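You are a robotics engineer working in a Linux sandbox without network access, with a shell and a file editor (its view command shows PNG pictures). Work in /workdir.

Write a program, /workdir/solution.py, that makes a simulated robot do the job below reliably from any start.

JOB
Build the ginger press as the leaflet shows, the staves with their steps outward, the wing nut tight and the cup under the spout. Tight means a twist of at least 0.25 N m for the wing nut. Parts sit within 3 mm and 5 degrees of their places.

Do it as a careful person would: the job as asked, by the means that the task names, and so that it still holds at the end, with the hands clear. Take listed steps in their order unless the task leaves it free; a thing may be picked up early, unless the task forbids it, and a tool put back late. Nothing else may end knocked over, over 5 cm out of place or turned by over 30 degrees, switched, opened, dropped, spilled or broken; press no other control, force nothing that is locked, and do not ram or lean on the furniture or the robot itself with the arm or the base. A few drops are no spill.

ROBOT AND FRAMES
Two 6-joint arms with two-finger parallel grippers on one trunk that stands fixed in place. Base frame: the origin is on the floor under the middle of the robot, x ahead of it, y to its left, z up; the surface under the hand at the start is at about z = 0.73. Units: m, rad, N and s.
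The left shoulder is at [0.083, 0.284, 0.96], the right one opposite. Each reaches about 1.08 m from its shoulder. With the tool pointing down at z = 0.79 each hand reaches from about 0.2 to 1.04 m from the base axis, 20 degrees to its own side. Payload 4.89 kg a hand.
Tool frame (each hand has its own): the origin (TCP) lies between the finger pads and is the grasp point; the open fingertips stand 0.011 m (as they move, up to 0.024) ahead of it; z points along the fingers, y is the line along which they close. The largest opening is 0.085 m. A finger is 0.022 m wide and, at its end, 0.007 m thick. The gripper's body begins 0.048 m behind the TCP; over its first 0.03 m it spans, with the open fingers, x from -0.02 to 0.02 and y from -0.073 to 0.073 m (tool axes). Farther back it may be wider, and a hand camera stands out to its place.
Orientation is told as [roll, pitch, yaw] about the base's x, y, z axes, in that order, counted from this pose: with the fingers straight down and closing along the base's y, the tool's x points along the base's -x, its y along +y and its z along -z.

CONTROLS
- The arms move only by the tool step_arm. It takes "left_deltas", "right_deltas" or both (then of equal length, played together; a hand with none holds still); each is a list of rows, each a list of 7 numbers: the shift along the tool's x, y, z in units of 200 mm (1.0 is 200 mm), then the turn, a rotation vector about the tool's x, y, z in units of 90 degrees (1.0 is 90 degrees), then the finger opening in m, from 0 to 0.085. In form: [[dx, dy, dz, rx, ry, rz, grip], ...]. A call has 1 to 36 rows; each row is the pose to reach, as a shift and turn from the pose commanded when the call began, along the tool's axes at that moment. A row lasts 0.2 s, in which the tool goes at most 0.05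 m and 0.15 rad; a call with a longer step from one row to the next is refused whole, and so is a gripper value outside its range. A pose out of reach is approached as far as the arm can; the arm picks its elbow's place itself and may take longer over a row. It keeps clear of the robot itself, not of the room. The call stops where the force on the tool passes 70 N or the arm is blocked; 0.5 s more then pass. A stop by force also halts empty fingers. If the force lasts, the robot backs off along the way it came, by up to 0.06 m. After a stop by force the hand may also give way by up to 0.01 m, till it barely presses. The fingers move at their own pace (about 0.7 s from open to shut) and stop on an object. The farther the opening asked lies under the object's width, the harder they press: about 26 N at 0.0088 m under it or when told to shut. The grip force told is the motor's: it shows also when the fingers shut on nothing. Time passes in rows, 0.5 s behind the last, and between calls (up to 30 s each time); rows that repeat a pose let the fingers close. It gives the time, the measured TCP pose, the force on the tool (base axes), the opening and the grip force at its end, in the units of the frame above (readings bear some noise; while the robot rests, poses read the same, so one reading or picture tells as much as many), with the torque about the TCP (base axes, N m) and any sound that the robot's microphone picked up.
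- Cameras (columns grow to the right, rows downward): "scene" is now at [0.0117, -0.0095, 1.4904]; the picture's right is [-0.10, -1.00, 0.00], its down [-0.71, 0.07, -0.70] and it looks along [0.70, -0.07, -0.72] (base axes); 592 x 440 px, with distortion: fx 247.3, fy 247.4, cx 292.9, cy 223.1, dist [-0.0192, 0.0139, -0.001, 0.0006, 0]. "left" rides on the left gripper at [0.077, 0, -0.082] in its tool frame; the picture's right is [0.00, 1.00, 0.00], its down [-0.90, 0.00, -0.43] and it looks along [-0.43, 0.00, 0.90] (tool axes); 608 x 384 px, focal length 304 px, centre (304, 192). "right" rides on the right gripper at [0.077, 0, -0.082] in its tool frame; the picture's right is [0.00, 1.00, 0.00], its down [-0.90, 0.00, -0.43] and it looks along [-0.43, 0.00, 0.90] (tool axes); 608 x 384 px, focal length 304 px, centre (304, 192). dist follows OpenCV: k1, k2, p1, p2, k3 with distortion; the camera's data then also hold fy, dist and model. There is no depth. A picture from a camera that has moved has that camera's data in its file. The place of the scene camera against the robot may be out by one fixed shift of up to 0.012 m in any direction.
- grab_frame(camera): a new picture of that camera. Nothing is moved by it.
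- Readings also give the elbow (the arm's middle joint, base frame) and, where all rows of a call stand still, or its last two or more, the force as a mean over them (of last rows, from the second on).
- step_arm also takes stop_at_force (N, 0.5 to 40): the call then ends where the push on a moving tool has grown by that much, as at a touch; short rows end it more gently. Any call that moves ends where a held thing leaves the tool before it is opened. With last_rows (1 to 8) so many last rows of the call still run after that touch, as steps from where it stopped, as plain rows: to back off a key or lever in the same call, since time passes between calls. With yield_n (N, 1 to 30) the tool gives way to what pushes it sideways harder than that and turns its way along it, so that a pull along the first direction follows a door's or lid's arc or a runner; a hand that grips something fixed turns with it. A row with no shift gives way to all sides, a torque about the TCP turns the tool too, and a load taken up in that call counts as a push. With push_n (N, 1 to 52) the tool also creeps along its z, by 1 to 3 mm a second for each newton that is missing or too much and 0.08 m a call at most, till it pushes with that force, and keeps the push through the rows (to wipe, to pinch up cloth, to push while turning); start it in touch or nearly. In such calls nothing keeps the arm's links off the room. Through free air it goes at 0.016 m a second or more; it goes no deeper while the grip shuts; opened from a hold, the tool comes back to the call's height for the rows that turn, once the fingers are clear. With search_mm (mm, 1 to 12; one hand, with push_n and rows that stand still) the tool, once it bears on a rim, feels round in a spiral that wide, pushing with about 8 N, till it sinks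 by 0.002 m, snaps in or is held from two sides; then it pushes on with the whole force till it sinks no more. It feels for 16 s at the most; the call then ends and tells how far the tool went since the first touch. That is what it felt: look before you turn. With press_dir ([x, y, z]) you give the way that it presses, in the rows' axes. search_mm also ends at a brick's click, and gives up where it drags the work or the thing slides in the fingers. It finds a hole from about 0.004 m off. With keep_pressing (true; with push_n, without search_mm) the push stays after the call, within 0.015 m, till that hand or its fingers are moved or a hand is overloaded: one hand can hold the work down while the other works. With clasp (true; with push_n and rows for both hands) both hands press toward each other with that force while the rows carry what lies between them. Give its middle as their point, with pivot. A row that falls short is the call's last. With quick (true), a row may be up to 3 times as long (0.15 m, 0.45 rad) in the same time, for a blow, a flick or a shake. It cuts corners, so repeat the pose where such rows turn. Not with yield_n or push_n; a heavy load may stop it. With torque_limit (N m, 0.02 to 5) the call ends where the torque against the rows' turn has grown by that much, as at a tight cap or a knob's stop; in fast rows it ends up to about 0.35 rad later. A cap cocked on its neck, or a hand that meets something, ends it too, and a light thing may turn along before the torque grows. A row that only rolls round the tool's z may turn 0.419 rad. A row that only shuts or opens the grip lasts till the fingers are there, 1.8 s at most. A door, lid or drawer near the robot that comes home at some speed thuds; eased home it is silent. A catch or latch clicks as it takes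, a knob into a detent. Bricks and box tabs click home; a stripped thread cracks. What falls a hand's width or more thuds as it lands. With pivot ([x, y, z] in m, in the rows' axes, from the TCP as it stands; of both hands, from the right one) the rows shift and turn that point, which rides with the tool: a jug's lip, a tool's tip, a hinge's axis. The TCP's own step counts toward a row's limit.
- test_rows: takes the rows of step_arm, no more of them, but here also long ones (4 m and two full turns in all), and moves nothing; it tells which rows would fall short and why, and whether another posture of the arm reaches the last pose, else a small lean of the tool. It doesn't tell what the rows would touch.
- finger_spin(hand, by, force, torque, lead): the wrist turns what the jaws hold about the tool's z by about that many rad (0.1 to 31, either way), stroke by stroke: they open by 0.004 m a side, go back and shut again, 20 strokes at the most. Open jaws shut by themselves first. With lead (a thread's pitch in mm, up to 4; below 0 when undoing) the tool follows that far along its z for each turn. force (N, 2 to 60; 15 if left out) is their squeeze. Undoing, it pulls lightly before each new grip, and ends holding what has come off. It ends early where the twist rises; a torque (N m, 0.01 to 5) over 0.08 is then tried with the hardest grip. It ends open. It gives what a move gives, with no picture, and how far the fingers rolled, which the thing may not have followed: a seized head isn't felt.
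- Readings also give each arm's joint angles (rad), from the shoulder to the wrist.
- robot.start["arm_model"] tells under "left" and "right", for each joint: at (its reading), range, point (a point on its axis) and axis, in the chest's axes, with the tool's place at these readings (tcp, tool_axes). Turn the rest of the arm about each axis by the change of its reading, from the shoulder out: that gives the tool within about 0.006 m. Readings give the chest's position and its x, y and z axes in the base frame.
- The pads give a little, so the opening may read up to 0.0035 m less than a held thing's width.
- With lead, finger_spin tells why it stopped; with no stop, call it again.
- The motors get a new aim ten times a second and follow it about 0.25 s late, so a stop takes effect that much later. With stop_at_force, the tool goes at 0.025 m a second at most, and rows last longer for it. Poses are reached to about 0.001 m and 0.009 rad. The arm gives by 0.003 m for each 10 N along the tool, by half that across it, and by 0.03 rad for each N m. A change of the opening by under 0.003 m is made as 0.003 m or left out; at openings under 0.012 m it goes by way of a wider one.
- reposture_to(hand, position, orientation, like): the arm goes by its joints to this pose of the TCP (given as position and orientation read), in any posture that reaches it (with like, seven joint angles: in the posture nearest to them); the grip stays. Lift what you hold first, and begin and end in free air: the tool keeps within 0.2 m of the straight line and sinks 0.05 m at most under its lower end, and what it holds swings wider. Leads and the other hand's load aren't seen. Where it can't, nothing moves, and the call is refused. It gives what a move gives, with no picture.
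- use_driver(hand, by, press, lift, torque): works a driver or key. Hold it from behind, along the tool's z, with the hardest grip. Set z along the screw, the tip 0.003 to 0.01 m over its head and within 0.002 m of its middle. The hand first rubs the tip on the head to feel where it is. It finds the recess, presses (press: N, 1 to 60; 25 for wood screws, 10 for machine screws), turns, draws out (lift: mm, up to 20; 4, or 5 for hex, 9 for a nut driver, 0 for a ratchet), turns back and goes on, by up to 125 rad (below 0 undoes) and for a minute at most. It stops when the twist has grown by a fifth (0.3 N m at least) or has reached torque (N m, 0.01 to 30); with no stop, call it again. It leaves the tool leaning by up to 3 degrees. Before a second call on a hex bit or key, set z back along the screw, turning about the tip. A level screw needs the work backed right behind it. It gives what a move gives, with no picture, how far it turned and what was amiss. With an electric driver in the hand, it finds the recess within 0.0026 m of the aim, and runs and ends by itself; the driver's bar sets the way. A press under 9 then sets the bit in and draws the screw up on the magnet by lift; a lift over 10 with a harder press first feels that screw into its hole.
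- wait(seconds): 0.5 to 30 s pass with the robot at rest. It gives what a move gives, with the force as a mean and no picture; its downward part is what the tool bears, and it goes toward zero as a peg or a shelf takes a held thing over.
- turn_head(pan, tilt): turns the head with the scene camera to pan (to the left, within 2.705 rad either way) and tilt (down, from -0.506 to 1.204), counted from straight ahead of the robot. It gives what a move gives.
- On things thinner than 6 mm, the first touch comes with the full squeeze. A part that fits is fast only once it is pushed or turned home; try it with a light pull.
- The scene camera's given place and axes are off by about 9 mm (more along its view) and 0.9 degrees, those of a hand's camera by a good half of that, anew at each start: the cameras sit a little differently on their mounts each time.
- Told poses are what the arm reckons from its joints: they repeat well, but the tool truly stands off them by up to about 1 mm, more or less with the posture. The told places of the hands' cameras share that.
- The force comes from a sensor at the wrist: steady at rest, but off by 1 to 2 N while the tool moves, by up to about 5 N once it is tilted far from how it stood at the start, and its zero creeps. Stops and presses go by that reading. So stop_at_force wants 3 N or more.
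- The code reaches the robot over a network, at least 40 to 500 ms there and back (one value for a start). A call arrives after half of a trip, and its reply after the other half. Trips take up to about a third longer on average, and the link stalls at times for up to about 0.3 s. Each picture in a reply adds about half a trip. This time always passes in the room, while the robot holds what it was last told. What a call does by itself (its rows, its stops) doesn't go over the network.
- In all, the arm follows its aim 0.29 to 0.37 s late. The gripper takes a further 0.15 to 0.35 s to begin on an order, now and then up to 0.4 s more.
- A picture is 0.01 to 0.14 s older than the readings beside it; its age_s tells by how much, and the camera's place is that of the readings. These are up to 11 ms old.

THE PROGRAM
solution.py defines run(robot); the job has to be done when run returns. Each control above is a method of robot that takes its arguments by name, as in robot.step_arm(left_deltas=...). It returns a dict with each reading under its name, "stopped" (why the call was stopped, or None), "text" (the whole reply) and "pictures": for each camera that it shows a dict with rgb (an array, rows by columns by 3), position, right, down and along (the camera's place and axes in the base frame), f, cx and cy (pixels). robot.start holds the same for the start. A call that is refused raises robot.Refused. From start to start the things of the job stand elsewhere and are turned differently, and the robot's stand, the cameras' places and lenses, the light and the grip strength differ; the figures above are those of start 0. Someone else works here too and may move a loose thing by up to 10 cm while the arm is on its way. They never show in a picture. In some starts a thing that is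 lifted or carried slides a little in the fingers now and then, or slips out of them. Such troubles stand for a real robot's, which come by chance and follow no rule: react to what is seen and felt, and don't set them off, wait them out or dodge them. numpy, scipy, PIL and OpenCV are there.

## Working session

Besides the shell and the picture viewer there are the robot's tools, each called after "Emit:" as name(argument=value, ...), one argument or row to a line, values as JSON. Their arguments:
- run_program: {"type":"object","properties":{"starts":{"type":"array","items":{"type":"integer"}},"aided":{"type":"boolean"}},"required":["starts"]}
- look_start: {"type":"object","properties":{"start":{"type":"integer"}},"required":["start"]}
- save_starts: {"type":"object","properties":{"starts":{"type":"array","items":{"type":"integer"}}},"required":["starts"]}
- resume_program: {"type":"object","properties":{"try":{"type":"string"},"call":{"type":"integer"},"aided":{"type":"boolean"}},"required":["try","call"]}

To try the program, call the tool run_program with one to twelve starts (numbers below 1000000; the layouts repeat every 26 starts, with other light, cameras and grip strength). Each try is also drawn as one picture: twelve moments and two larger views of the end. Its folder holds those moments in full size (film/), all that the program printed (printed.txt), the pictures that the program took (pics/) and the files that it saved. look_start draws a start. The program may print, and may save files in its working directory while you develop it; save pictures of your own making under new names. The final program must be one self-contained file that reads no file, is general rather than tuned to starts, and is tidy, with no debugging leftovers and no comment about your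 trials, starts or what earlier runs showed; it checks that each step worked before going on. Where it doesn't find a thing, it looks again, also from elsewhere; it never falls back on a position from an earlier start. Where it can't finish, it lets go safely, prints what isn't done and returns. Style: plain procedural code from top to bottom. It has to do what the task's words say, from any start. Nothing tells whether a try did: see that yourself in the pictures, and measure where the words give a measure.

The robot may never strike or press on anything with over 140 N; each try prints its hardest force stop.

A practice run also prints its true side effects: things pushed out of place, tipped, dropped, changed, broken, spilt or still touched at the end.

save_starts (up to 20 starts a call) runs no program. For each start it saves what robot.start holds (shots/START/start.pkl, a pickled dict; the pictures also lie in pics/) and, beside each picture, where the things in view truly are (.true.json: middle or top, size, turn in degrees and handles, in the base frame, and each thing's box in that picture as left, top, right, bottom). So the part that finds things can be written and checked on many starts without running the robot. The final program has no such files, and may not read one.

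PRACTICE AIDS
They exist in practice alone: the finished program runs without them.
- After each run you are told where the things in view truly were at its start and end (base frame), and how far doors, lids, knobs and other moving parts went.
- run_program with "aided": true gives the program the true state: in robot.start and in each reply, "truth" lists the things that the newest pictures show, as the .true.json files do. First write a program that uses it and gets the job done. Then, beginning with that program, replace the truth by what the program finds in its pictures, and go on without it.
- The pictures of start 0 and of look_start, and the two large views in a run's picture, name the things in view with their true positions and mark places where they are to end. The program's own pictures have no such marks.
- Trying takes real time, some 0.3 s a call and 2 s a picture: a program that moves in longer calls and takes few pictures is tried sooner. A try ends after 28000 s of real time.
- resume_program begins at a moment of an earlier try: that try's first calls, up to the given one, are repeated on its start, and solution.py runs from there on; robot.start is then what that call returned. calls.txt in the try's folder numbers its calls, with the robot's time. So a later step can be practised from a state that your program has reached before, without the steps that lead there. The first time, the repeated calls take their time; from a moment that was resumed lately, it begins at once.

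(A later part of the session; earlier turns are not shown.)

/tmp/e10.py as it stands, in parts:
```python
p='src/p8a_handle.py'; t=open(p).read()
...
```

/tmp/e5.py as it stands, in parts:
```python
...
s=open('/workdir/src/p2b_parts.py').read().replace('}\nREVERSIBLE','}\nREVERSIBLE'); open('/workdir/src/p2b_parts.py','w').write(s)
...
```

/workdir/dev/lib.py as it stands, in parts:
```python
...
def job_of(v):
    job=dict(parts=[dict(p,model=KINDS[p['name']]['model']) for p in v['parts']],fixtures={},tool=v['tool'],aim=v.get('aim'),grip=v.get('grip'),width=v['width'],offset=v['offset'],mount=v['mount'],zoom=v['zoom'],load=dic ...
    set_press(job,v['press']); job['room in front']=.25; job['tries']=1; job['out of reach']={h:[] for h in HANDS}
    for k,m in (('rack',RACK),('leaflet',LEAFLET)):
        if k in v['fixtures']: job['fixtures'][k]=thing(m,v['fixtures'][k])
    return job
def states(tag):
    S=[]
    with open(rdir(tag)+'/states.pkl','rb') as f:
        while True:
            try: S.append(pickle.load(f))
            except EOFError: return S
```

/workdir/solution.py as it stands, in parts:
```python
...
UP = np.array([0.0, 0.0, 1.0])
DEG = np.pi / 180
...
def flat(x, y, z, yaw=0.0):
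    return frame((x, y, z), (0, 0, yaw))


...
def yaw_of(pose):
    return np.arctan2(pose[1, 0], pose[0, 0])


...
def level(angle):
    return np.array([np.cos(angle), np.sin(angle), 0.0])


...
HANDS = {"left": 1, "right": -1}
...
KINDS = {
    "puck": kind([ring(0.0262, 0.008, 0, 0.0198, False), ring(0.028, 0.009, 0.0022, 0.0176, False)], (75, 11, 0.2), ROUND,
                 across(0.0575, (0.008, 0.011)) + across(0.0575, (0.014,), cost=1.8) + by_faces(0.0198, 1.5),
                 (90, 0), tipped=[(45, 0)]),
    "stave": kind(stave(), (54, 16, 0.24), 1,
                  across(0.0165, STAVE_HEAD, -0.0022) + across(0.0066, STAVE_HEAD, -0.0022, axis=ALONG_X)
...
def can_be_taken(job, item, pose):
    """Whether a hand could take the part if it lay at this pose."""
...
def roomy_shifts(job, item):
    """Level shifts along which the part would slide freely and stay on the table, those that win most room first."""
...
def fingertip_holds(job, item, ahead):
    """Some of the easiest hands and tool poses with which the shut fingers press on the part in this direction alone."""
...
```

Emit:
run_program(
  starts=[2601,2603,2605,2607,2609,2611,2613,2615,2617,2619,2621,2623],
  aided=false,
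)

```text
start 2601: the program ran to its end; ended at 2098 s after 885 calls; force stops 0; side effects: none; picture: runs/031_start2601/film.png
truly, at the start (base frame, m): stave middle [0.763, 0.237, 0.774], turned -14.0 degrees; stave middle [0.753, 0.196, 0.774], turned -14.0 degrees; stave middle [0.743, 0.155, 0.774], turned -14.0 degrees; stave middle [0.733, 0.114, 0.774], turned -14.0 degrees; stave middle [0.722, 0.074, 0.774], turned -14.0 degrees; stave middle [0.816, 0.223, 0.774], turned -14.0 degrees; stave middle [0.806, 0.182, 0.774], turned -14.0 degrees; stave middle [0.796, 0.142, 0.774], turned -14.0 degrees; stave middle [0.786, 0.101, 0.774], turned -14.0 degrees; stave middle [0.776, 0.06, 0.774], turned -14.0 degrees; wide hoop middle [0.994, -0.231, 0.737], turned 165.0 degrees; narrow hoop middle [1.018, 0.316, 0.737], turned 173.0 degrees; puck of grated ginger middle [0.7, -0.189, 0.74], turned 43.0 degrees; puck of grated ginger middle [0.925, -0.536, 0.74], turned 15.0 degrees; pressing plate middle [0.731, -0.459, 0.744], turned -173.0 degrees; pressing block middle [0.812, -0.342, 0.738], turned -80.0 degrees
truly, at the end (base frame, m): stave middle [0.849, -0.033, 0.835], turned 144.0 degrees; stave middle [0.849, -0.077, 0.835], turned -144.0 degrees; stave middle [0.868, -0.091, 0.835], turned -108.0 degrees; stave middle [0.842, -0.055, 0.835], turned -180.0 degrees; stave middle [0.868, -0.019, 0.835], turned 108.0 degrees; stave middle [0.892, -0.091, 0.835], turned -72.0 degrees; wide hoop middle [0.88, -0.055, 0.817], turned 180.0 degrees; narrow hoop middle [0.88, -0.056, 0.862], turned 0.0 degrees; puck of grated ginger middle [0.879, -0.057, 0.82], turned 43.0 degrees; puck of grated ginger middle [0.879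, -0.056, 0.84], turned 38.0 degrees; pressing plate middle [0.88, -0.054, 0.864], turned -145.0 degrees; pressing block middle [0.88, -0.054, 0.886], turned -91.0 degrees; thrust ring middle [0.88, -0.054, 0.9], turned 132.0 degrees; juice cup middle [0.879, -0.156, 0.76], turned 122.0 degrees; wing nut middle [0.88, -0.055, 0.921], turned -163.0 degrees
The wing nut is tight, at a twist of 0.46 N m.
The press is built.

start 2603: the program ran to its end; ended at 1557 s after 765 calls; force stops 0; side effects: none; picture: runs/031_start2603/film.png
truly, at the start (base frame, m): stave middle [0.727, 0.357, 0.774], turned 14.0 degrees; stave middle [0.737, 0.316, 0.774], turned 14.0 degrees; stave middle [0.747, 0.276, 0.774], turned 14.0 degrees; stave middle [0.757, 0.235, 0.774], turned 14.0 degrees; stave middle [0.767, 0.194, 0.774], turned 14.0 degrees; stave middle [0.78, 0.37, 0.774], turned 14.0 degrees; stave middle [0.79, 0.33, 0.774], turned 14.0 degrees; stave middle [0.8, 0.289, 0.774], turned 14.0 degrees; stave middle [0.81, 0.248, 0.774], turned 14.0 degrees; stave middle [0.82, 0.207, 0.774], turned 14.0 degrees; wide hoop middle [0.722, 0.002, 0.737], turned 17.0 degrees; narrow hoop middle [0.972, 0.369, 0.737], turned -7.0 degrees; puck of grated ginger middle [0.929, -0.397, 0.74], turned 70.0 degrees; puck of grated ginger middle [0.919, -0.201, 0.74], turned 136.0 degrees; pressing plate middle [1.012, -0.038, 0.744], turned -76.0 degrees; pressing block middle [0.813, -0.456, 0.738], turned -65.0 degrees
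truly, at the end (base frame, m): stave middle [0.849, -0.028, 0.835], turned -144.0 degrees; stave middle [0.868, -0.041, 0.835], turned -108.0 degrees; stave middle [0.892, -0.041, 0.835], turned -72.0 degrees; stave middle [0.849, 0.018, 0.835], turned 144.0 degrees; stave middle [0.842, -0.005, 0.835], turned 180.0 degrees; wide hoop middle [0.881, -0.006, 0.817], turned 179.0 degrees; narrow hoop middle [0.88, -0.005, 0.862], turned 179.0 degrees; puck of grated ginger middle [0.88, -0.005, 0.84], turned 86.0 degrees; puck of grated ginger middle [0.88, -0.006, 0.82], turned 147.0 degrees; pressing plate middle [0.881, -0.005, 0.864], turned -45.0 degrees; pressing block middle [0.88, -0.006, 0.886], turned -91.0 degrees; thrust ring middle [0.88, -0.004, 0.9], turned -88.0 degrees; juice cup middle [0.88, -0.104, 0.76], turned -53.0 degrees; wing nut middle [0.88, -0.005, 0.921], turned -162.0 degrees; stave holder middle [0.773, 0.282, 0.74], turned -76.0 degrees
The wing nut is tight, at a twist of 0.65 N m.
The press is built.

start 2605: the program ran to its end; ended at 1585 s after 669 calls; force stops 0; side effects: none; picture: runs/031_start2605/film.png
truly, at the start (base frame, m): stave middle [0.66, 0.236, 0.774], turned 13.0 degrees; stave middle [0.669, 0.195, 0.774], turned 13.0 degrees; stave middle [0.679, 0.154, 0.774], turned 13.0 degrees; stave middle [0.689, 0.114, 0.774], turned 13.0 degrees; stave middle [0.698, 0.073, 0.774], turned 13.0 degrees; stave middle [0.713, 0.249, 0.774], turned 13.0 degrees; stave middle [0.723, 0.208, 0.774], turned 13.0 degrees; stave middle [0.732, 0.167, 0.774], turned 13.0 degrees; stave middle [0.742, 0.126, 0.774], turned 13.0 degrees; stave middle [0.752, 0.085, 0.774], turned 13.0 degrees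; wide hoop middle [0.933, 0.069, 0.737], turned 94.0 degrees; narrow hoop middle [0.914, 0.388, 0.737], turned -42.0 degrees; puck of grated ginger middle [0.694, -0.224, 0.74], turned 118.0 degrees; puck of grated ginger middle [0.848, -0.284, 0.74], turned 85.0 degrees; pressing plate middle [0.969, -0.276, 0.744], turned 84.0 degrees; pressing block middle [0.608, -0.247, 0.738], turned -63.0 degrees
truly, at the end (base frame, m): stave middle [0.8, -0.078, 0.835], turned -144.0 degrees; stave middle [0.818, -0.091, 0.835], turned -108.0 degrees; stave middle [0.792, -0.055, 0.835], turned 180.0 degrees; stave middle [0.799, -0.033, 0.835], turned 144.0 degrees; stave middle [0.818, -0.019, 0.835], turned 108.0 degrees; stave middle [0.842, -0.091, 0.835], turned -72.0 degrees; wide hoop middle [0.829, -0.054, 0.817], turned 0.0 degrees; narrow hoop middle [0.831, -0.055, 0.862], turned 0.0 degrees; puck of grated ginger middle [0.83, -0.054, 0.84], turned 111.0 degrees; puck of grated ginger middle [0.83, -0.057, 0.82], turned 100.0 degrees; pressing plate middle [0.831, -0.056, 0.864], turned 101.0 degrees; pressing block middle [0.83, -0.055, 0.886], turned 90.0 degrees; thrust ring middle [0.831, -0.055, 0.9], turned -101.0 degrees; juice cup middle [0.83, -0.155, 0.76], turned -157.0 degrees; wing nut middle [0.83, -0.055, 0.921], turned -179.0 degrees
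Trying again: the puck isn't where it was
The wing nut is tight, at a twist of 0.48 N m.
The press is built.

start 2607: the program ran to its end; ended at 1902 s after 782 calls; force stops 0; side effects: none; picture: runs/031_start2607/film.png
truly, at the start (base frame, m): stave middle [0.673, 0.438, 0.774], turned 0.0 degrees; stave middle [0.674, 0.396, 0.774], turned 0.0 degrees; stave middle [0.674, 0.354, 0.774], turned 0.0 degrees; stave middle [0.674, 0.312, 0.774], turned 0.0 degrees; stave middle [0.675, 0.27, 0.774], turned 0.0 degrees; stave middle [0.728, 0.438, 0.774], turned 0.0 degrees; stave middle [0.729, 0.396, 0.774], turned 0.0 degrees; stave middle [0.729, 0.354, 0.774], turned 0.0 degrees; stave middle [0.729, 0.312, 0.774], turned 0.0 degrees; stave middle [0.73, 0.27, 0.774], turned 0.0 degrees; wide hoop middle [0.881, 0.289, 0.737], turned -36.0 degrees; narrow hoop middle [0.93, 0.465, 0.737], turned 165.0 degrees; puck of grated ginger middle [0.771, -0.158, 0.74], turned 15.0 degrees; puck of grated ginger middle [0.866, -0.223, 0.74], turned 162.0 degrees; pressing plate middle [0.872, -0.116, 0.744], turned -40.0 degrees; pressing block middle [0.652, -0.229, 0.738], turned -82.0 degrees
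truly, at the end (base frame, m): stave middle [0.792, 0.095, 0.835], turned 180.0 degrees; stave middle [0.799, 0.117, 0.835], turned 144.0 degrees; stave middle [0.818, 0.059, 0.835], turned -108.0 degrees; stave middle [0.842, 0.059, 0.835], turned -72.0 degrees; stave middle [0.861, 0.117, 0.835], turned 38.0 degrees; stave middle [0.799, 0.072, 0.835], turned -144.0 degrees; stave middle [0.818, 0.131, 0.835], turned 108.0 degrees; stave middle [0.842, 0.131, 0.835], turned 73.0 degrees; stave middle [0.861, 0.073, 0.835], turned -36.0 degrees; wide hoop middle [0.831, 0.095, 0.817], turned 0.0 degrees; narrow hoop middle [0.829, 0.095, 0.862], turned -1.0 degrees; puck of grated ginger middle [0.831, 0.094, 0.82], turned 26.0 degrees; puck of grated ginger middle [0.83, 0.095, 0.84], turned -168.0 degrees; pressing plate middle [0.83, 0.095, 0.864], turned -11.0 degrees; pressing block middle [0.83, 0.095, 0.886], turned -90.0 degrees; thrust ring middle [0.829, 0.095, 0.9], turned -102.0 degrees
Trying again: the washer isn't where it was
Trying again: there was no room to take the wing nut
Trying again: there was no room to take the wing nut
Trying again: there was no room to take the wing nut
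Trying again: there was no room to take the wing nut
Trying again: the wing nut has shifted
The wing nut is tight, at a twist of 0.65 N m.
The press is built.

start 2609: the program ran to its end; ended at 1611 s after 659 calls; force stops 0; side effects: none; picture: runs/031_start2609/film.png
truly, at the start (base frame, m): stave middle [0.636, 0.311, 0.774], turned 12.0 degrees; stave middle [0.645, 0.27, 0.774], turned 12.0 degrees; stave middle [0.653, 0.229, 0.774], turned 12.0 degrees; stave middle [0.662, 0.188, 0.774], turned 12.0 degrees; stave middle [0.67, 0.147, 0.774], turned 12.0 degrees; stave middle [0.69, 0.322, 0.774], turned 12.0 degrees; stave middle [0.699, 0.281, 0.774], turned 12.0 degrees; stave middle [0.707, 0.24, 0.774], turned 12.0 degrees; stave middle [0.716, 0.199, 0.774], turned 12.0 degrees; stave middle [0.724, 0.158, 0.774], turned 12.0 degrees; wide hoop middle [0.95, 0.162, 0.737], turned 133.0 degrees; narrow hoop middle [0.831, 0.363, 0.737], turned 16.0 degrees; puck of grated ginger middle [0.765, -0.262, 0.74], turned -148.0 degrees; puck of grated ginger middle [0.94, -0.455, 0.74], turned -130.0 degrees; pressing plate middle [0.979, 0.002, 0.744], turned 41.0 degrees; pressing block middle [0.683, -0.011, 0.738], turned -120.0 degrees
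truly, at the end (base frame, m): stave middle [0.792, -0.005, 0.835], turned 180.0 degrees; stave middle [0.8, 0.017, 0.835], turned 144.0 degrees; stave middle [0.818, -0.041, 0.835], turned -108.0 degrees; stave middle [0.842, -0.041, 0.835], turned -72.0 degrees; stave middle [0.818, 0.031, 0.835], turned 108.0 degrees; stave middle [0.799, -0.027, 0.835], turned -144.0 degrees; wide hoop middle [0.83, -0.005, 0.817], turned -1.0 degrees; narrow hoop middle [0.83, -0.006, 0.862], turned 179.0 degrees; puck of grated ginger middle [0.83, -0.005, 0.82], turned -133.0 degrees; pressing plate middle [0.831, -0.005, 0.864], turned 90.0 degrees; pressing block middle [0.83, -0.005, 0.886], turned -90.0 degrees; thrust ring middle [0.83, -0.005, 0.9], turned -127.0 degrees; juice cup middle [0.83, -0.104, 0.76], turned -36.0 degrees; wing nut middle [0.83, -0.005, 0.921], turned -164.0 degrees; stave holder middle [0.68, 0.234, 0.74], turned -78.0 degrees
The wing nut is tight, at a twist of 0.46 N m.
The press is built.

start 2611: the program ran to its end; ended at 1499 s after 702 calls; force stops 0; side effects: none; picture: runs/031_start2611/film.png
truly, at the start (base frame, m): stave middle [0.664, 0.401, 0.774], turned -3.0 degrees; stave middle [0.661, 0.359, 0.774], turned -3.0 degrees; stave middle [0.659, 0.317, 0.774], turned -3.0 degrees; stave middle [0.657, 0.275, 0.774], turned -3.0 degrees; stave middle [0.655, 0.233, 0.774], turned -3.0 degrees; stave middle [0.718, 0.398, 0.774], turned -3.0 degrees; stave middle [0.716, 0.356, 0.774], turned -3.0 degrees; stave middle [0.714, 0.314, 0.774], turned -3.0 degrees; stave middle [0.712, 0.272, 0.774], turned -3.0 degrees; stave middle [0.71, 0.23, 0.774], turned -3.0 degrees; wide hoop middle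 [0.901, 0.224, 0.737], turned -91.0 degrees; narrow hoop middle [0.874, 0.43, 0.737], turned -105.0 degrees; puck of grated ginger middle [0.727, -0.165, 0.74], turned 152.0 degrees; puck of grated ginger middle [0.73, -0.276, 0.74], turned 11.0 degrees; pressing plate middle [0.932, -0.136, 0.744], turned -6.0 degrees; pressing block middle [0.816, -0.39, 0.738], turned -169.0 degrees
truly, at the end (base frame, m): stave middle [0.792, 0.045, 0.835], turned 180.0 degrees; stave middle [0.799, 0.067, 0.835], turned 145.0 degrees; stave middle [0.818, 0.009, 0.835], turned -108.0 degrees; stave middle [0.799, 0.023, 0.835], turned -144.0 degrees; stave middle [0.818, 0.081, 0.835], turned 108.0 degrees; stave middle [0.842, 0.009, 0.835], turned -72.0 degrees; wide hoop middle [0.829, 0.045, 0.817], turned 179.0 degrees; narrow hoop middle [0.83, 0.044, 0.862], turned -1.0 degrees; puck of grated ginger middle [0.83, 0.046, 0.84], turned 165.0 degrees; puck of grated ginger middle [0.83, 0.044, 0.82], turned 40.0 degrees; pressing plate middle [0.83, 0.046, 0.864], turned -9.0 degrees; pressing block middle [0.83, 0.045, 0.886], turned -90.0 degrees; thrust ring middle [0.83, 0.045, 0.9], turned 118.0 degrees; juice cup middle [0.83, -0.054, 0.76], turned 123.0 degrees; wing nut middle [0.83, 0.045, 0.921], turned -24.0 degrees; stave holder middle [0.687, 0.316, 0.74], turned -93.0 degrees
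The wing nut is tight, at a twist of 0.45 N m.
The press is built.

start 2613: the program ran to its end; ended at 2277 s after 596 calls; force stops 0; side effects: none; picture: runs/031_start2613/film.png
truly, at the start (base frame, m): stave middle [0.789, 0.254, 0.774], turned -28.0 degrees; stave middle [0.769, 0.217, 0.774], turned -28.0 degrees; stave middle [0.75, 0.18, 0.774], turned -28.0 degrees; stave middle [0.73, 0.143, 0.774], turned -28.0 degrees; stave middle [0.71, 0.106, 0.774], turned -28.0 degrees; stave middle [0.838, 0.228, 0.774], turned -28.0 degrees; stave middle [0.818, 0.191, 0.774], turned -28.0 degrees; stave middle [0.798, 0.154, 0.774], turned -28.0 degrees; stave middle [0.778, 0.117, 0.774], turned -28.0 degrees; stave middle [0.758, 0.08, 0.774], turned -28.0 degrees; wide hoop middle [0.97, 0.141, 0.737], turned 8.0 degrees; narrow hoop middle [1.026, 0.325, 0.737], turned -176.0 degrees; puck of grated ginger middle [0.713, -0.121, 0.74], turned -55.0 degrees; puck of grated ginger middle [0.833, -0.292, 0.74], turned -1.0 degrees; pressing plate middle [1.008, -0.21, 0.744], turned 142.0 degrees; pressing block middle [0.758, -0.36, 0.738], turned -70.0 degrees
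truly, at the end (base frame, m): stave middle [0.849, -0.033, 0.835], turned 144.0 degrees; stave middle [0.849, -0.077, 0.835], turned -144.0 degrees; stave middle [0.868, -0.019, 0.835], turned 108.0 degrees; stave middle [0.869, -0.091, 0.835], turned -108.0 degrees; stave middle [0.911, -0.033, 0.835], turned 35.0 degrees; stave middle [0.892, -0.019, 0.835], turned 72.0 degrees; stave middle [0.891, -0.091, 0.835], turned -72.0 degrees; stave middle [1.019, -0.03, 0.736], turned -2.0 degrees; stave middle [0.918, -0.055, 0.835], turned 0.0 degrees; stave middle [0.91, -0.077, 0.835], turned -36.0 degrees; wide hoop middle [0.97, 0.141, 0.737], turned 8.0 degrees; narrow hoop middle [1.026, 0.325, 0.737], turned -176.0 degrees; puck of grated ginger middle [0.88, -0.055, 0.82], turned -53.0 degrees; puck of grated ginger middle [0.88, -0.055, 0.84], turned 15.0 degrees; pressing plate middle [1.008, -0.21, 0.744], turned 142.0 degrees; pressing block middle [0.758, -0.36, 0.738], turned -70.0 degrees
Trying again: the stave slipped out of the right hand
Trying again: there was no room to take the stave
Trying again: there was no room to take the stave
Trying again: there was no room to take the stave
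Trying again: there was no room to take the stave
Trying again: there was no room to take the stave
Trying again: there was no room to take the stave
Trying again: there was no room to take the stave
Trying again: there was no room to take the stave
Trying again: there was no room to take the stave
Trying again: there was no room to take the stave
Trying again: there was no room to take the stave
Trying again: there was no room to take the stave
Trying again: there was no room to take the stave
Trying again: there was no room to take the stave
Trying again: there was no room to take the stave
Trying again: there was no room to take the stave
Trying again: there was no room to take the stave
Trying again: there was no room to take the stave
Trying again: there was no room to take the stave
Trying again: there was no room to take the stave
Trying again: there was no room to take the stave
Trying again: there was no room to take the stave
Trying again: there was no room to take the stave
Trying again: there was no room to take the stave
Trying again: there was no room to take the stave
Trying again: there was no room to take the stave
Not finished: too many tries at one step
Not in place: stave, wide hoop, narrow hoop, plate, block, washer, wing nut, cup
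The wing nut isn't tight.

start 2615: the program ran to its end; ended at 1489 s after 695 calls; force stops 0; side effects: none; picture: runs/031_start2615/film.png
truly, at the start (base frame, m): stave middle [0.634, 0.188, 0.774], turned 3.0 degrees; stave middle [0.636, 0.146, 0.774], turned 3.0 degrees; stave middle [0.638, 0.104, 0.774], turned 3.0 degrees; stave middle [0.64, 0.062, 0.774], turned 3.0 degrees; stave middle [0.642, 0.02, 0.774], turned 3.0 degrees; stave middle [0.689, 0.191, 0.774], turned 3.0 degrees; stave middle [0.691, 0.149, 0.774], turned 3.0 degrees; stave middle [0.693, 0.107, 0.774], turned 3.0 degrees; stave middle [0.695, 0.065, 0.774], turned 3.0 degrees; stave middle [0.697, 0.023, 0.774], turned 3.0 degrees; wide hoop middle [0.925, 0.044, 0.737], turned -126.0 degrees; narrow hoop middle [0.967, 0.229, 0.737], turned -67.0 degrees; puck of grated ginger middle [0.953, -0.419, 0.74], turned -32.0 degrees; puck of grated ginger middle [0.714, -0.367, 0.74], turned -129.0 degrees; pressing plate middle [0.622, -0.216, 0.744], turned -112.0 degrees; pressing block middle [0.807, -0.561, 0.738], turned 96.0 degrees
truly, at the end (base frame, m): stave middle [0.792, -0.105, 0.835], turned -180.0 degrees; stave middle [0.799, -0.083, 0.835], turned 144.0 degrees; stave middle [0.818, -0.141, 0.835], turned -108.0 degrees; stave middle [0.799, -0.127, 0.835], turned -144.0 degrees; stave middle [0.818, -0.069, 0.835], turned 108.0 degrees; stave middle [0.842, -0.141, 0.835], turned -72.0 degrees; wide hoop middle [0.83, -0.105, 0.817], turned -180.0 degrees; narrow hoop middle [0.831, -0.105, 0.862], turned -180.0 degrees; puck of grated ginger middle [0.83, -0.104, 0.82], turned -6.0 degrees; pressing plate middle [0.831,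 -0.106, 0.864], turned -108.0 degrees; pressing block middle [0.83, -0.106, 0.886], turned -90.0 degrees; thrust ring middle [0.83, -0.105, 0.9], turned 123.0 degrees; juice cup middle [0.83, -0.204, 0.76], turned -34.0 degrees; wing nut middle [0.83, -0.105, 0.921], turned 5.0 degrees
The wing nut is tight, at a twist of 0.49 N m.
The press is built.

start 2617: the program ran to its end; ended at 2070 s after 896 calls; force stops 0; side effects: none; picture: runs/031_start2617/film.png
truly, at the start (base frame, m): stave middle [0.643, 0.34, 0.774], turned 9.0 degrees; stave middle [0.649, 0.298, 0.774], turned 9.0 degrees; stave middle [0.656, 0.257, 0.774], turned 9.0 degrees; stave middle [0.662, 0.215, 0.774], turned 9.0 degrees; stave middle [0.668, 0.174, 0.774], turned 9.0 degrees; stave middle [0.697, 0.348, 0.774], turned 9.0 degrees; stave middle [0.704, 0.306, 0.774], turned 9.0 degrees; stave middle [0.71, 0.265, 0.774], turned 9.0 degrees; stave middle [0.716, 0.223, 0.774], turned 9.0 degrees; stave middle [0.723, 0.182, 0.774], turned 9.0 degrees; wide hoop middle [0.908, 0.152, 0.737], turned -175.0 degrees; narrow hoop middle [0.897, 0.37, 0.737], turned -10.0 degrees; puck of grated ginger middle [0.894, -0.274, 0.74], turned -78.0 degrees; puck of grated ginger middle [0.902, -0.372, 0.74], turned -127.0 degrees; pressing plate middle [0.957, -0.123, 0.744], turned -37.0 degrees; pressing block middle [0.683, -0.157, 0.738], turned 16.0 degrees
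truly, at the end (base frame, m): stave middle [0.8, 0.017, 0.835], turned 143.0 degrees; stave middle [0.792, -0.005, 0.835], turned -180.0 degrees; stave middle [0.818, -0.041, 0.835], turned -108.0 degrees; stave middle [0.842, -0.041, 0.835], turned -72.0 degrees; stave middle [0.818, 0.031, 0.835], turned 108.0 degrees; stave middle [0.799, -0.027, 0.835], turned -144.0 degrees; wide hoop middle [0.83, -0.004, 0.817], turned 180.0 degrees; narrow hoop middle [0.829, -0.005, 0.862], turned 0.0 degrees; puck of grated ginger middle [0.831, -0.006, 0.82], turned -63.0 degrees; puck of grated ginger middle [0.83, -0.005, 0.84], turned -114.0 degrees; pressing plate middle [0.831, -0.005, 0.864], turned -25.0 degrees; pressing block middle [0.831, -0.005, 0.886], turned 89.0 degrees; thrust ring middle [0.829, -0.005, 0.9], turned 14.0 degrees; juice cup middle [0.83, -0.104, 0.76], turned 161.0 degrees; wing nut middle [0.83, -0.005, 0.921], turned -115.0 degrees; stave holder middle [0.683, 0.261, 0.74], turned -81.0 degrees
Trying again: the fingers didn't close on the washer as they should
Trying again: the wing nut slipped out of the right hand
Trying again: the wing nut slipped out of the left hand
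Trying again: the wing nut doesn't go into its place
The wing nut is tight, at a twist of 0.49 N m.
The press is built.

start 2619: the program ran to its end; ended at 1512 s after 764 calls; force stops 0; side effects: none; picture: runs/031_start2619/film.png
truly, at the start (base frame, m): stave middle [0.704, 0.27, 0.774], turned -23.0 degrees; stave middle [0.688, 0.232, 0.774], turned -23.0 degrees; stave middle [0.672, 0.193, 0.774], turned -23.0 degrees; stave middle [0.655, 0.154, 0.774], turned -23.0 degrees; stave middle [0.639, 0.115, 0.774], turned -23.0 degrees; stave middle [0.755, 0.249, 0.774], turned -23.0 degrees; stave middle [0.739, 0.21, 0.774], turned -23.0 degrees; stave middle [0.722, 0.172, 0.774], turned -23.0 degrees; stave middle [0.706, 0.133, 0.774], turned -23.0 degrees; stave middle [0.69, 0.094, 0.774], turned -23.0 degrees; wide hoop middle [0.913, 0.193, 0.737], turned -168.0 degrees; narrow hoop middle [0.9, 0.378, 0.737], turned 166.0 degrees; puck of grated ginger middle [0.715, -0.525, 0.74], turned 79.0 degrees; puck of grated ginger middle [0.765, -0.32, 0.74], turned -91.0 degrees; pressing plate middle [0.969, -0.279, 0.744], turned 114.0 degrees; pressing block middle [0.723, -0.214, 0.738], turned 86.0 degrees
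truly, at the end (base frame, m): stave middle [0.799, 0.017, 0.835], turned 144.0 degrees; stave middle [0.792, -0.005, 0.835], turned -180.0 degrees; stave middle [0.819, -0.041, 0.835], turned -109.0 degrees; stave middle [0.799, -0.027, 0.835], turned -144.0 degrees; stave middle [0.818, 0.031, 0.835], turned 108.0 degrees; stave middle [0.842, -0.041, 0.835], turned -72.0 degrees; wide hoop middle [0.831, -0.004, 0.817], turned 180.0 degrees; narrow hoop middle [0.829, -0.005, 0.862], turned 180.0 degrees; puck of grated ginger middle [0.83, -0.003, 0.82], turned 126.0 degrees; puck of grated ginger middle [0.83, -0.004, 0.84], turned -66.0 degrees; pressing plate middle [0.831, -0.005, 0.864], turned 134.0 degrees; pressing block middle [0.83, -0.004, 0.886], turned 90.0 degrees; thrust ring middle [0.829, -0.005, 0.9], turned 179.0 degrees; juice cup middle [0.83, -0.104, 0.76], turned -123.0 degrees; wing nut middle [0.83, -0.005, 0.921], turned 157.0 degrees; stave holder middle [0.697, 0.182, 0.74], turned -113.0 degrees
Trying again: the puck slipped out of the right hand
Trying again: the narrow hoop slipped out of the left hand
The wing nut is tight, at a twist of 0.65 N m.
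The press is built.

start 2621: the program ran to its end; ended at 1872 s after 764 calls; force stops 0; side effects: none; picture: runs/031_start2621/film.png
truly, at the start (base frame, m): stave middle [0.664, 0.25, 0.774], turned 6.0 degrees; stave middle [0.668, 0.208, 0.774], turned 6.0 degrees; stave middle [0.673, 0.166, 0.774], turned 6.0 degrees; stave middle [0.677, 0.125, 0.774], turned 6.0 degrees; stave middle [0.682, 0.083, 0.774], turned 6.0 degrees; stave middle [0.719, 0.256, 0.774], turned 6.0 degrees; stave middle [0.723, 0.214, 0.774], turned 6.0 degrees; stave middle [0.728, 0.172, 0.774], turned 6.0 degrees; stave middle [0.732, 0.13, 0.774], turned 6.0 degrees; stave middle [0.736, 0.089, 0.774], turned 6.0 degrees; wide hoop middle [0.664, -0.03, 0.737], turned -91.0 degrees; narrow hoop middle [0.931, 0.293, 0.737], turned -68.0 degrees; puck of grated ginger middle [0.767, -0.552, 0.74], turned -10.0 degrees; puck of grated ginger middle [0.694, -0.331, 0.74], turned -78.0 degrees; pressing plate middle [0.691, -0.201, 0.744], turned 64.0 degrees; pressing block middle [0.641, -0.432, 0.738], turned 51.0 degrees
truly, at the end (base frame, m): stave middle [0.799, -0.033, 0.835], turned 144.0 degrees; stave middle [0.818, -0.091, 0.835], turned -108.0 degrees; stave middle [0.818, -0.019, 0.835], turned 108.0 degrees; stave middle [0.792, -0.055, 0.835], turned -180.0 degrees; stave middle [0.8, -0.077, 0.835], turned -144.0 degrees; stave middle [0.842, -0.091, 0.835], turned -72.0 degrees; wide hoop middle [0.831, -0.056, 0.817], turned 0.0 degrees; narrow hoop middle [0.83, -0.055, 0.862], turned 180.0 degrees; puck of grated ginger middle [0.83, -0.055, 0.82], turned 20.0 degrees; pressing plate middle [0.83, -0.055, 0.864], turned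 75.0 degrees; pressing block middle [0.83, -0.055, 0.886], turned 89.0 degrees; thrust ring middle [0.83, -0.055, 0.9], turned 44.0 degrees; juice cup middle [0.83, -0.154, 0.76], turned 122.0 degrees; wing nut middle [0.83, -0.055, 0.921], turned 15.0 degrees
Trying again: the puck slipped out of the right hand
Trying again: the stave slipped out of the right hand
Trying again: the wing nut slipped out of the right hand
The wing nut is tight, at a twist of 0.65 N m.
The press is built.

start 2623: the program ran to its end; ended at 1564 s after 758 calls; force stops 0; side effects: none; picture: runs/031_start2623/film.png
truly, at the start (base frame, m): stave middle [0.703, 0.319, 0.774], turned -11.0 degrees; stave middle [0.695, 0.278, 0.774], turned -11.0 degrees; stave middle [0.687, 0.237, 0.774], turned -11.0 degrees; stave middle [0.679, 0.195, 0.774], turned -11.0 degrees; stave middle [0.671, 0.154, 0.774], turned -11.0 degrees; stave middle [0.757, 0.309, 0.774], turned -11.0 degrees; stave middle [0.749, 0.268, 0.774], turned -11.0 degrees; stave middle [0.741, 0.226, 0.774], turned -11.0 degrees; stave middle [0.733, 0.185, 0.774], turned -11.0 degrees; stave middle [0.725, 0.144, 0.774], turned -11.0 degrees; wide hoop middle [0.646, -0.056, 0.737], turned 87.0 degrees; narrow hoop middle [1.027, 0.358, 0.737], turned -103.0 degrees; puck of grated ginger middle [0.925, -0.182, 0.74], turned -76.0 degrees; puck of grated ginger middle [0.958, -0.09, 0.74], turned -171.0 degrees; pressing plate middle [0.667, -0.181, 0.744], turned -49.0 degrees; pressing block middle [0.71, -0.306, 0.738], turned -72.0 degrees
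truly, at the end (base frame, m): stave middle [0.792, 0.045, 0.835], turned -180.0 degrees; stave middle [0.799, 0.067, 0.835], turned 144.0 degrees; stave middle [0.818, 0.009, 0.835], turned -108.0 degrees; stave middle [0.842, 0.009, 0.835], turned -72.0 degrees; stave middle [0.799, 0.023, 0.835], turned -144.0 degrees; stave middle [0.818, 0.081, 0.835], turned 108.0 degrees; wide hoop middle [0.83, 0.045, 0.817], turned 180.0 degrees; narrow hoop middle [0.83, 0.044, 0.862], turned 180.0 degrees; puck of grated ginger middle [0.83, 0.044, 0.84], turned -47.0 degrees; puck of grated ginger middle [0.83, 0.044, 0.82], turned -153.0 degrees; pressing plate middle [0.83, 0.045, 0.864], turned -38.0 degrees; pressing block middle [0.83, 0.045, 0.886], turned 89.0 degrees; thrust ring middle [0.83, 0.045, 0.9], turned -45.0 degrees; juice cup middle [0.83, -0.055, 0.76], turned 177.0 degrees; wing nut middle [0.83, 0.045, 0.921], turned -164.0 degrees; stave holder middle [0.714, 0.232, 0.74], turned -101.0 degrees
The wing nut is tight, at a twist of 0.65 N m.
The press is built.
```

```bash
cd /workdir; export P='{1:(.88,-.055),3:(.88,-.005),5:(.83,-.055),7:(.83,.095),9:(.83,-.005),11:(.83,.045),13:(.88,-.055),15:(.83,-.105),17:(.83,-.005),19:(.83,-.005),21:(.83,-.055),23:(.83,.045)}'; python3 dev/ends.py 031 cup; python3 dev/ends.py 031 press; cmp solution.py dev/solution_031.py && echo same; ls runs/031_start2613/pics/*.png | sed 's/.*\///;s/.png//' | sort -n | tail -60 | tr '\n' ' '; python3 - <<'EOF'
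L=[l.split() for l in open('/workdir/runs/031_start2613/calls.txt') if l[0].isdigit()]
ab={'step_arm':'s','wait':'w','grab_frame':'G'}
out=''
for l in L[255:]:
    c=ab.get(l[-1],'?'); out+= (' |%s %d '%(l[0],float(l[1])) if c=='G' else '')+c
print(out)
EOF
```

```text
same
483_right 486_right 490_right 493_right 495_right 498_right 501_right 504_right 507_right 510_right 513_right 516_right 518_right 521_right 525_right 528_right 530_right 533_right 536_right 539_right 542_right 545_right 548_right 551_right 553_right 556_right 559_right 563_right 565_right 568_right 571_right 574_right 576_right 579_right 583_right 586_right 589_right 592_right 595_right 598_right 600_right 604_right 607_right 610_right 612_right 615_right 618_right 621_right 623_right 627_right 630_right 633_right 635_right 638_right 641_right 644_right 646_right 650_right 653_right 656_right ss |258 705 G |259 705 Gssssssws |268 722 G |269 723 Gss |272 744 Gssswsss |280 771 G |281 772 Gssssssws |290 790 G |291 790 Gss |294 809 Gssswsssss |304 843 G |305 843 Gsssssssws |315 861 G |316 861 Gss |319 878 Gss |322 891 Gss |325 903 Gss |328 912 Gs |330 933 Gss |333 945 Gss |336 956 Gss |339 966 Gss |342 988 Gss |345 1000 Gss |348 1011 Gss |351 1021 Gss |354 1043 Gss |357 1056 Gss |360 1068 Gss |363 1078 Gs |365 1096 Gss |368 1109 Gss |371 1121 Gss |374 1131 Gs |376 1149 Gss |379 1161 Gss |382 1174 Gss |385 1183 Gs |387 1202 Gss |390 1214 Gss |393 1227 Gss |396 1236 Gs |398 1257 Gss |401 1269 Gss |404 1282 Gss |407 1292 Gs |409 1314 Gss |412 1327 Gss |415 1340 Gss |418 1349 Gs |420 1370 Gss |423 1382 Gss |426 1395 Gss |429 1404 Gs |431 1425 Gss |434 1437 Gss |437 1450 Gss |440 1459 Gs |442 1481 Gss |445 1494 Gss |448 1506 Gss |451 1516 Gs |453 1537 Gss |456 1549 Gss |459 1562 Gss |462 1571 Gs |464 1594 Gss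 |467 1607 Gss |470 1620 Gss |473 1629 Gs |475 1652 Gss |478 1665 Gss |481 1678 Gss |484 1687 Gs |486 1710 Gss |489 1723 Gss |492 1736 Gss |495 1745 Gs |497 1768 Gss |500 1780 Gss |503 1793 Gss |506 1802 Gs |508 1825 Gss |511 1837 Gss |514 1850 Gss |517 1859 Gs |519 1880 Gss |522 1892 Gss |525 1903 Gss |528 1914 Gss |531 1940 Gss |534 1952 Gss |537 1965 Gss |540 1974 Gs |542 1996 Gss |545 2008 Gss |548 2021 Gss |551 2030 Gs |553 2052 Gss |556 2064 Gss |559 2077 Gss |562 2087 Gs |564 2108 Gss |567 2121 Gss |570 2133 Gss |573 2143 Gs |575 2164 Gss |578 2176 Gss |581 2189 Gss |584 2198 Gs |586 2219 Gss |589 2231 Gss |592 2244 Gss |595 2254 Gs
```

View /workdir/view/end_cup.png

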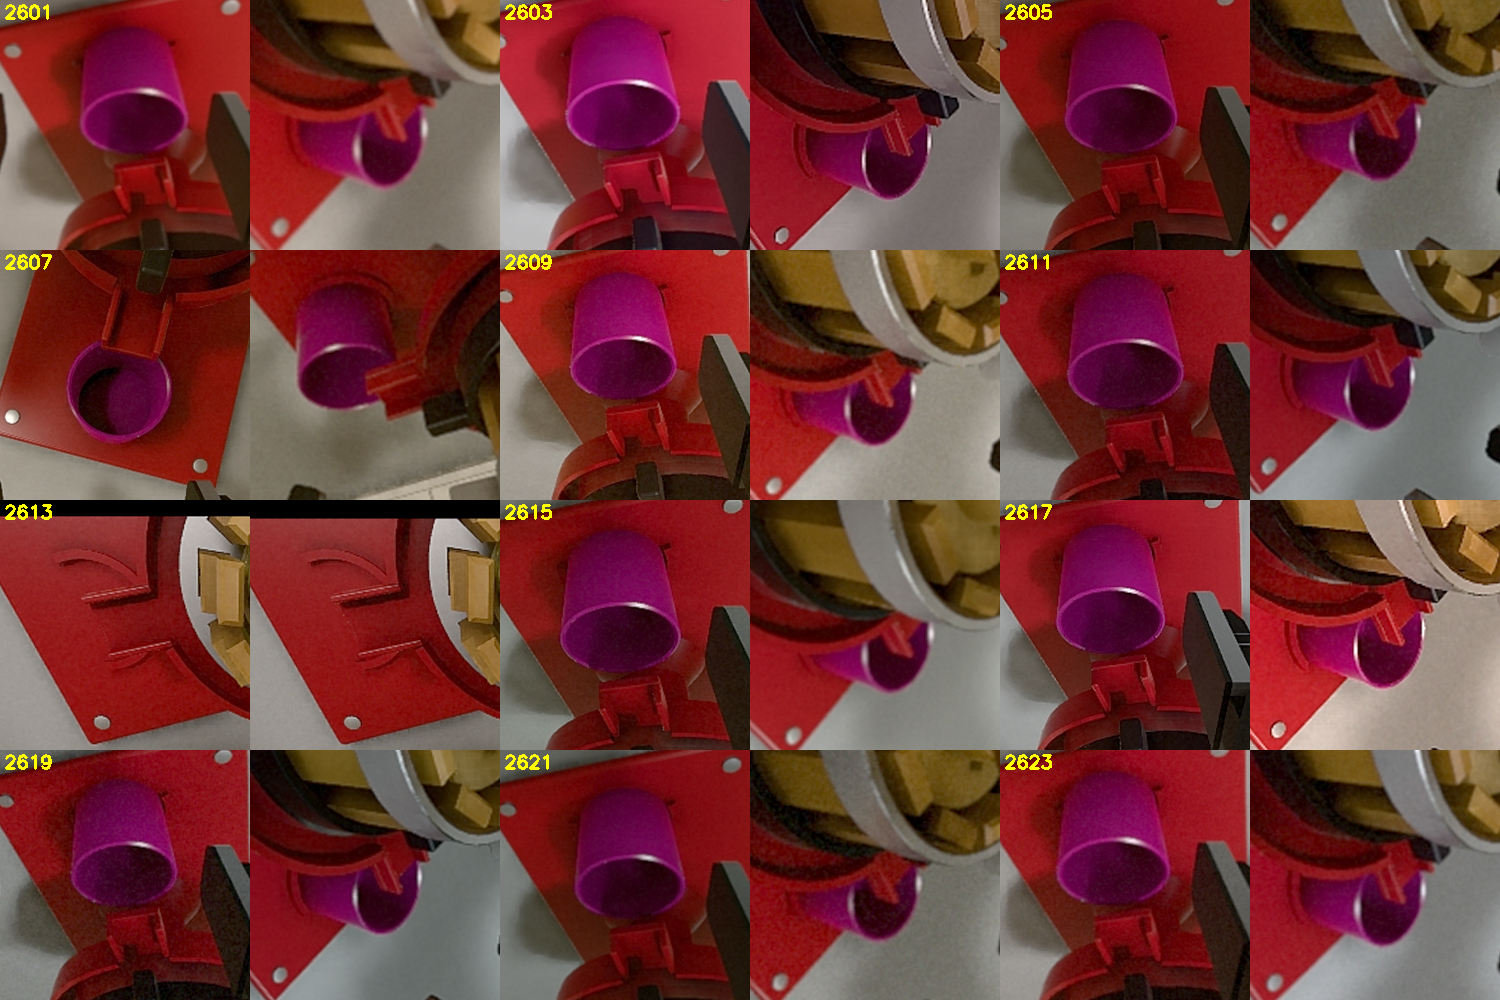

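View /workdir/view/end_press.png

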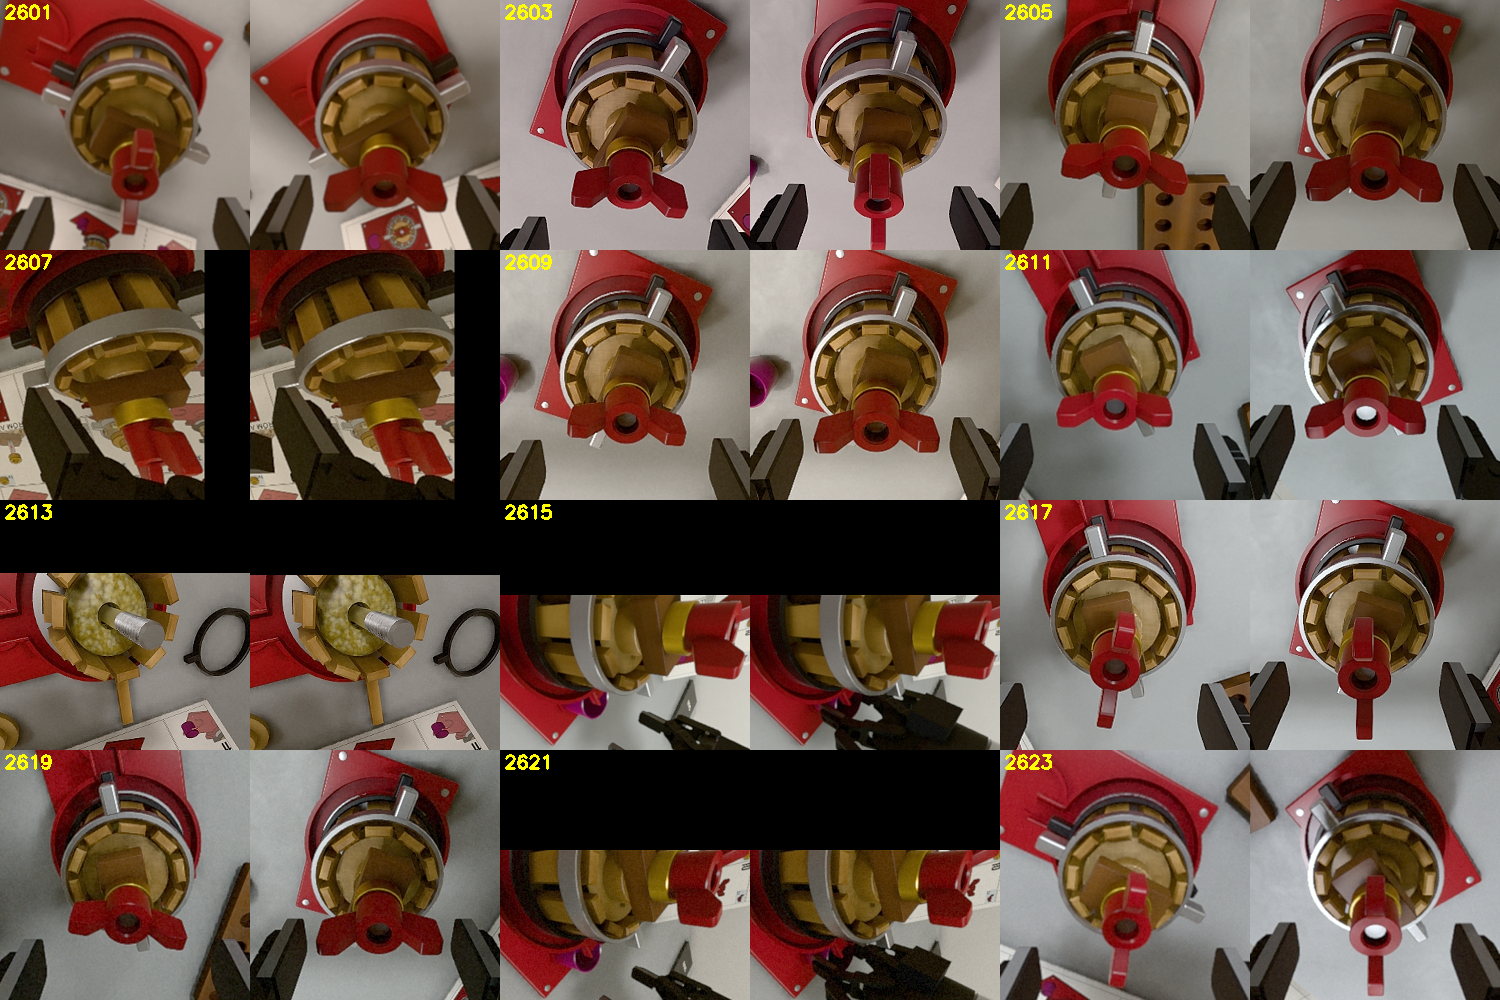

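```bash
cd /workdir; cat dev/lib.py | tail -22; cat > dev/t40.py <<'EOF'
exec(open('/workdir/dev/lib.py').read())
def say(*a): pass
S=[s for s in states('026_start39') if sum(p['state']=='fitted' for p in s['parts'])==11][0]
def scene(x,y,yaw,r):
    job=job_of(S); job.update({'tries':1,'out of reach':{h:[] for h in HANDS},'room in front':.25,'dice':np.random.default_rng(0)})
    it=[p for p in job['parts'] if p['name']=='stave' and p['state']!='fitted'][0]; it.pop('hole',None); it['state']='loose'
    rest=KINDS['stave']['rests'][r]; a=np.arctan2(rest[1,2],rest[0,2])
    it['pose']=flat(x,y,job['table z'],yaw-a)@rest
    return job,it
if __name__=='__main__':
  print(S['press'][:3,3],S['fixtures']['leaflet'][:3,3],yaw_of(S['fixtures']['leaflet'])/DEG)
  for r in (1,3,4):
    for yaw in (0,np.pi):
        job,it=scene(1.019+S['press'][0,3]-.88,-.03+S['press'][1,3]+.055,yaw,r); t=time.time()
        print(r,round(yaw),'take',bool(can_be_taken(job,it,it['pose'])),'shifts',len(roomy_shifts(job,it)),'top holds',len(fingertip_holds(job,it,-UP)),'side',[len(fingertip_holds(job,it,level(a*DEG))) for a in range(0,360,45)],round(time.time()-t))
EOF
OMP_NUM_THREADS=1 python3 dev/t40.py
```

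```text
    ims=list(ims)
    while len(ims)%cols: ims.append(ims[0]*0)
    cv2.imwrite(f'/workdir/view/{out}.png',np.vstack([np.hstack(ims[i:i+cols]) for i in range(0,len(ims),cols)]))
NAMES={'stave':'stave','wide hoop':'wide hoop','narrow hoop':'narrow hoop','puck of grated ginger':'puck','pressing plate':'plate','pressing block':'block','thrust ring':'washer','juice cup':'cup','wing nut':'wing nut'}
def truth(s):
    T={}
    for cam in ('scene','left','right'):
        for t in json.load(open(f'/workdir/shots/{s%26}/pics/000_{cam}.true.json'))['things']: T[(t['name'],tuple(np.round(t['centre'],3)))]=t
    return list(T.values())
def say(*a): print(*[np.round(x,4).tolist() if isinstance(x,(np.ndarray,float)) else x for x in a])
def job_of(v):
    job=dict(parts=[dict(p,model=KINDS[p['name']]['model']) for p in v['parts']],fixtures={},tool=v['tool'],aim=v.get('aim'),grip=v.get('grip'),width=v['width'],offset=v['offset'],mount=v['mount'],zoom=v['zoom'],load=dict.fromkeys(HANDS),dice=np.random.default_rng(0))
    set_press(job,v['press']); job['room in front']=.25; job['tries']=1; job['out of reach']={h:[] for h in HANDS}
    for k,m in (('rack',RACK),('leaflet',LEAFLET)):
        if k in v['fixtures']: job['fixtures'][k]=thing(m,v['fixtures'][k])
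    return job
def states(tag):
    S=[]
    with open(rdir(tag)+'/states.pkl','rb') as f:
        while True:
            try: S.append(pickle.load(f))
            except EOFError: return S
[ 0.87908266 -0.05545756  0.80991211] [ 1.07308266 -0.096       0.72991211] 2.0
1 0 take False shifts 36 top holds 0 side [0, 0, 1, 0, 0, 0, 1, 3] 5
1 3 take False shifts 36 top holds 0 side [0, 0, 1, 0, 0, 0, 1, 3] 4
3 0 take False shifts 35 top holds 0 side [0, 0, 1, 0, 0, 2, 1, 3] 5
3 3 take False shifts 34 top holds 0 side [0, 0, 1, 0, 0, 1, 1, 3] 5
4 0 take False shifts 34 top holds 0 side [0, 0, 1, 0, 0, 2, 1, 3] 5
4 3 take False shifts 34 top holds 0 side [0, 0, 1, 0, 0, 1, 1, 3] 4
```

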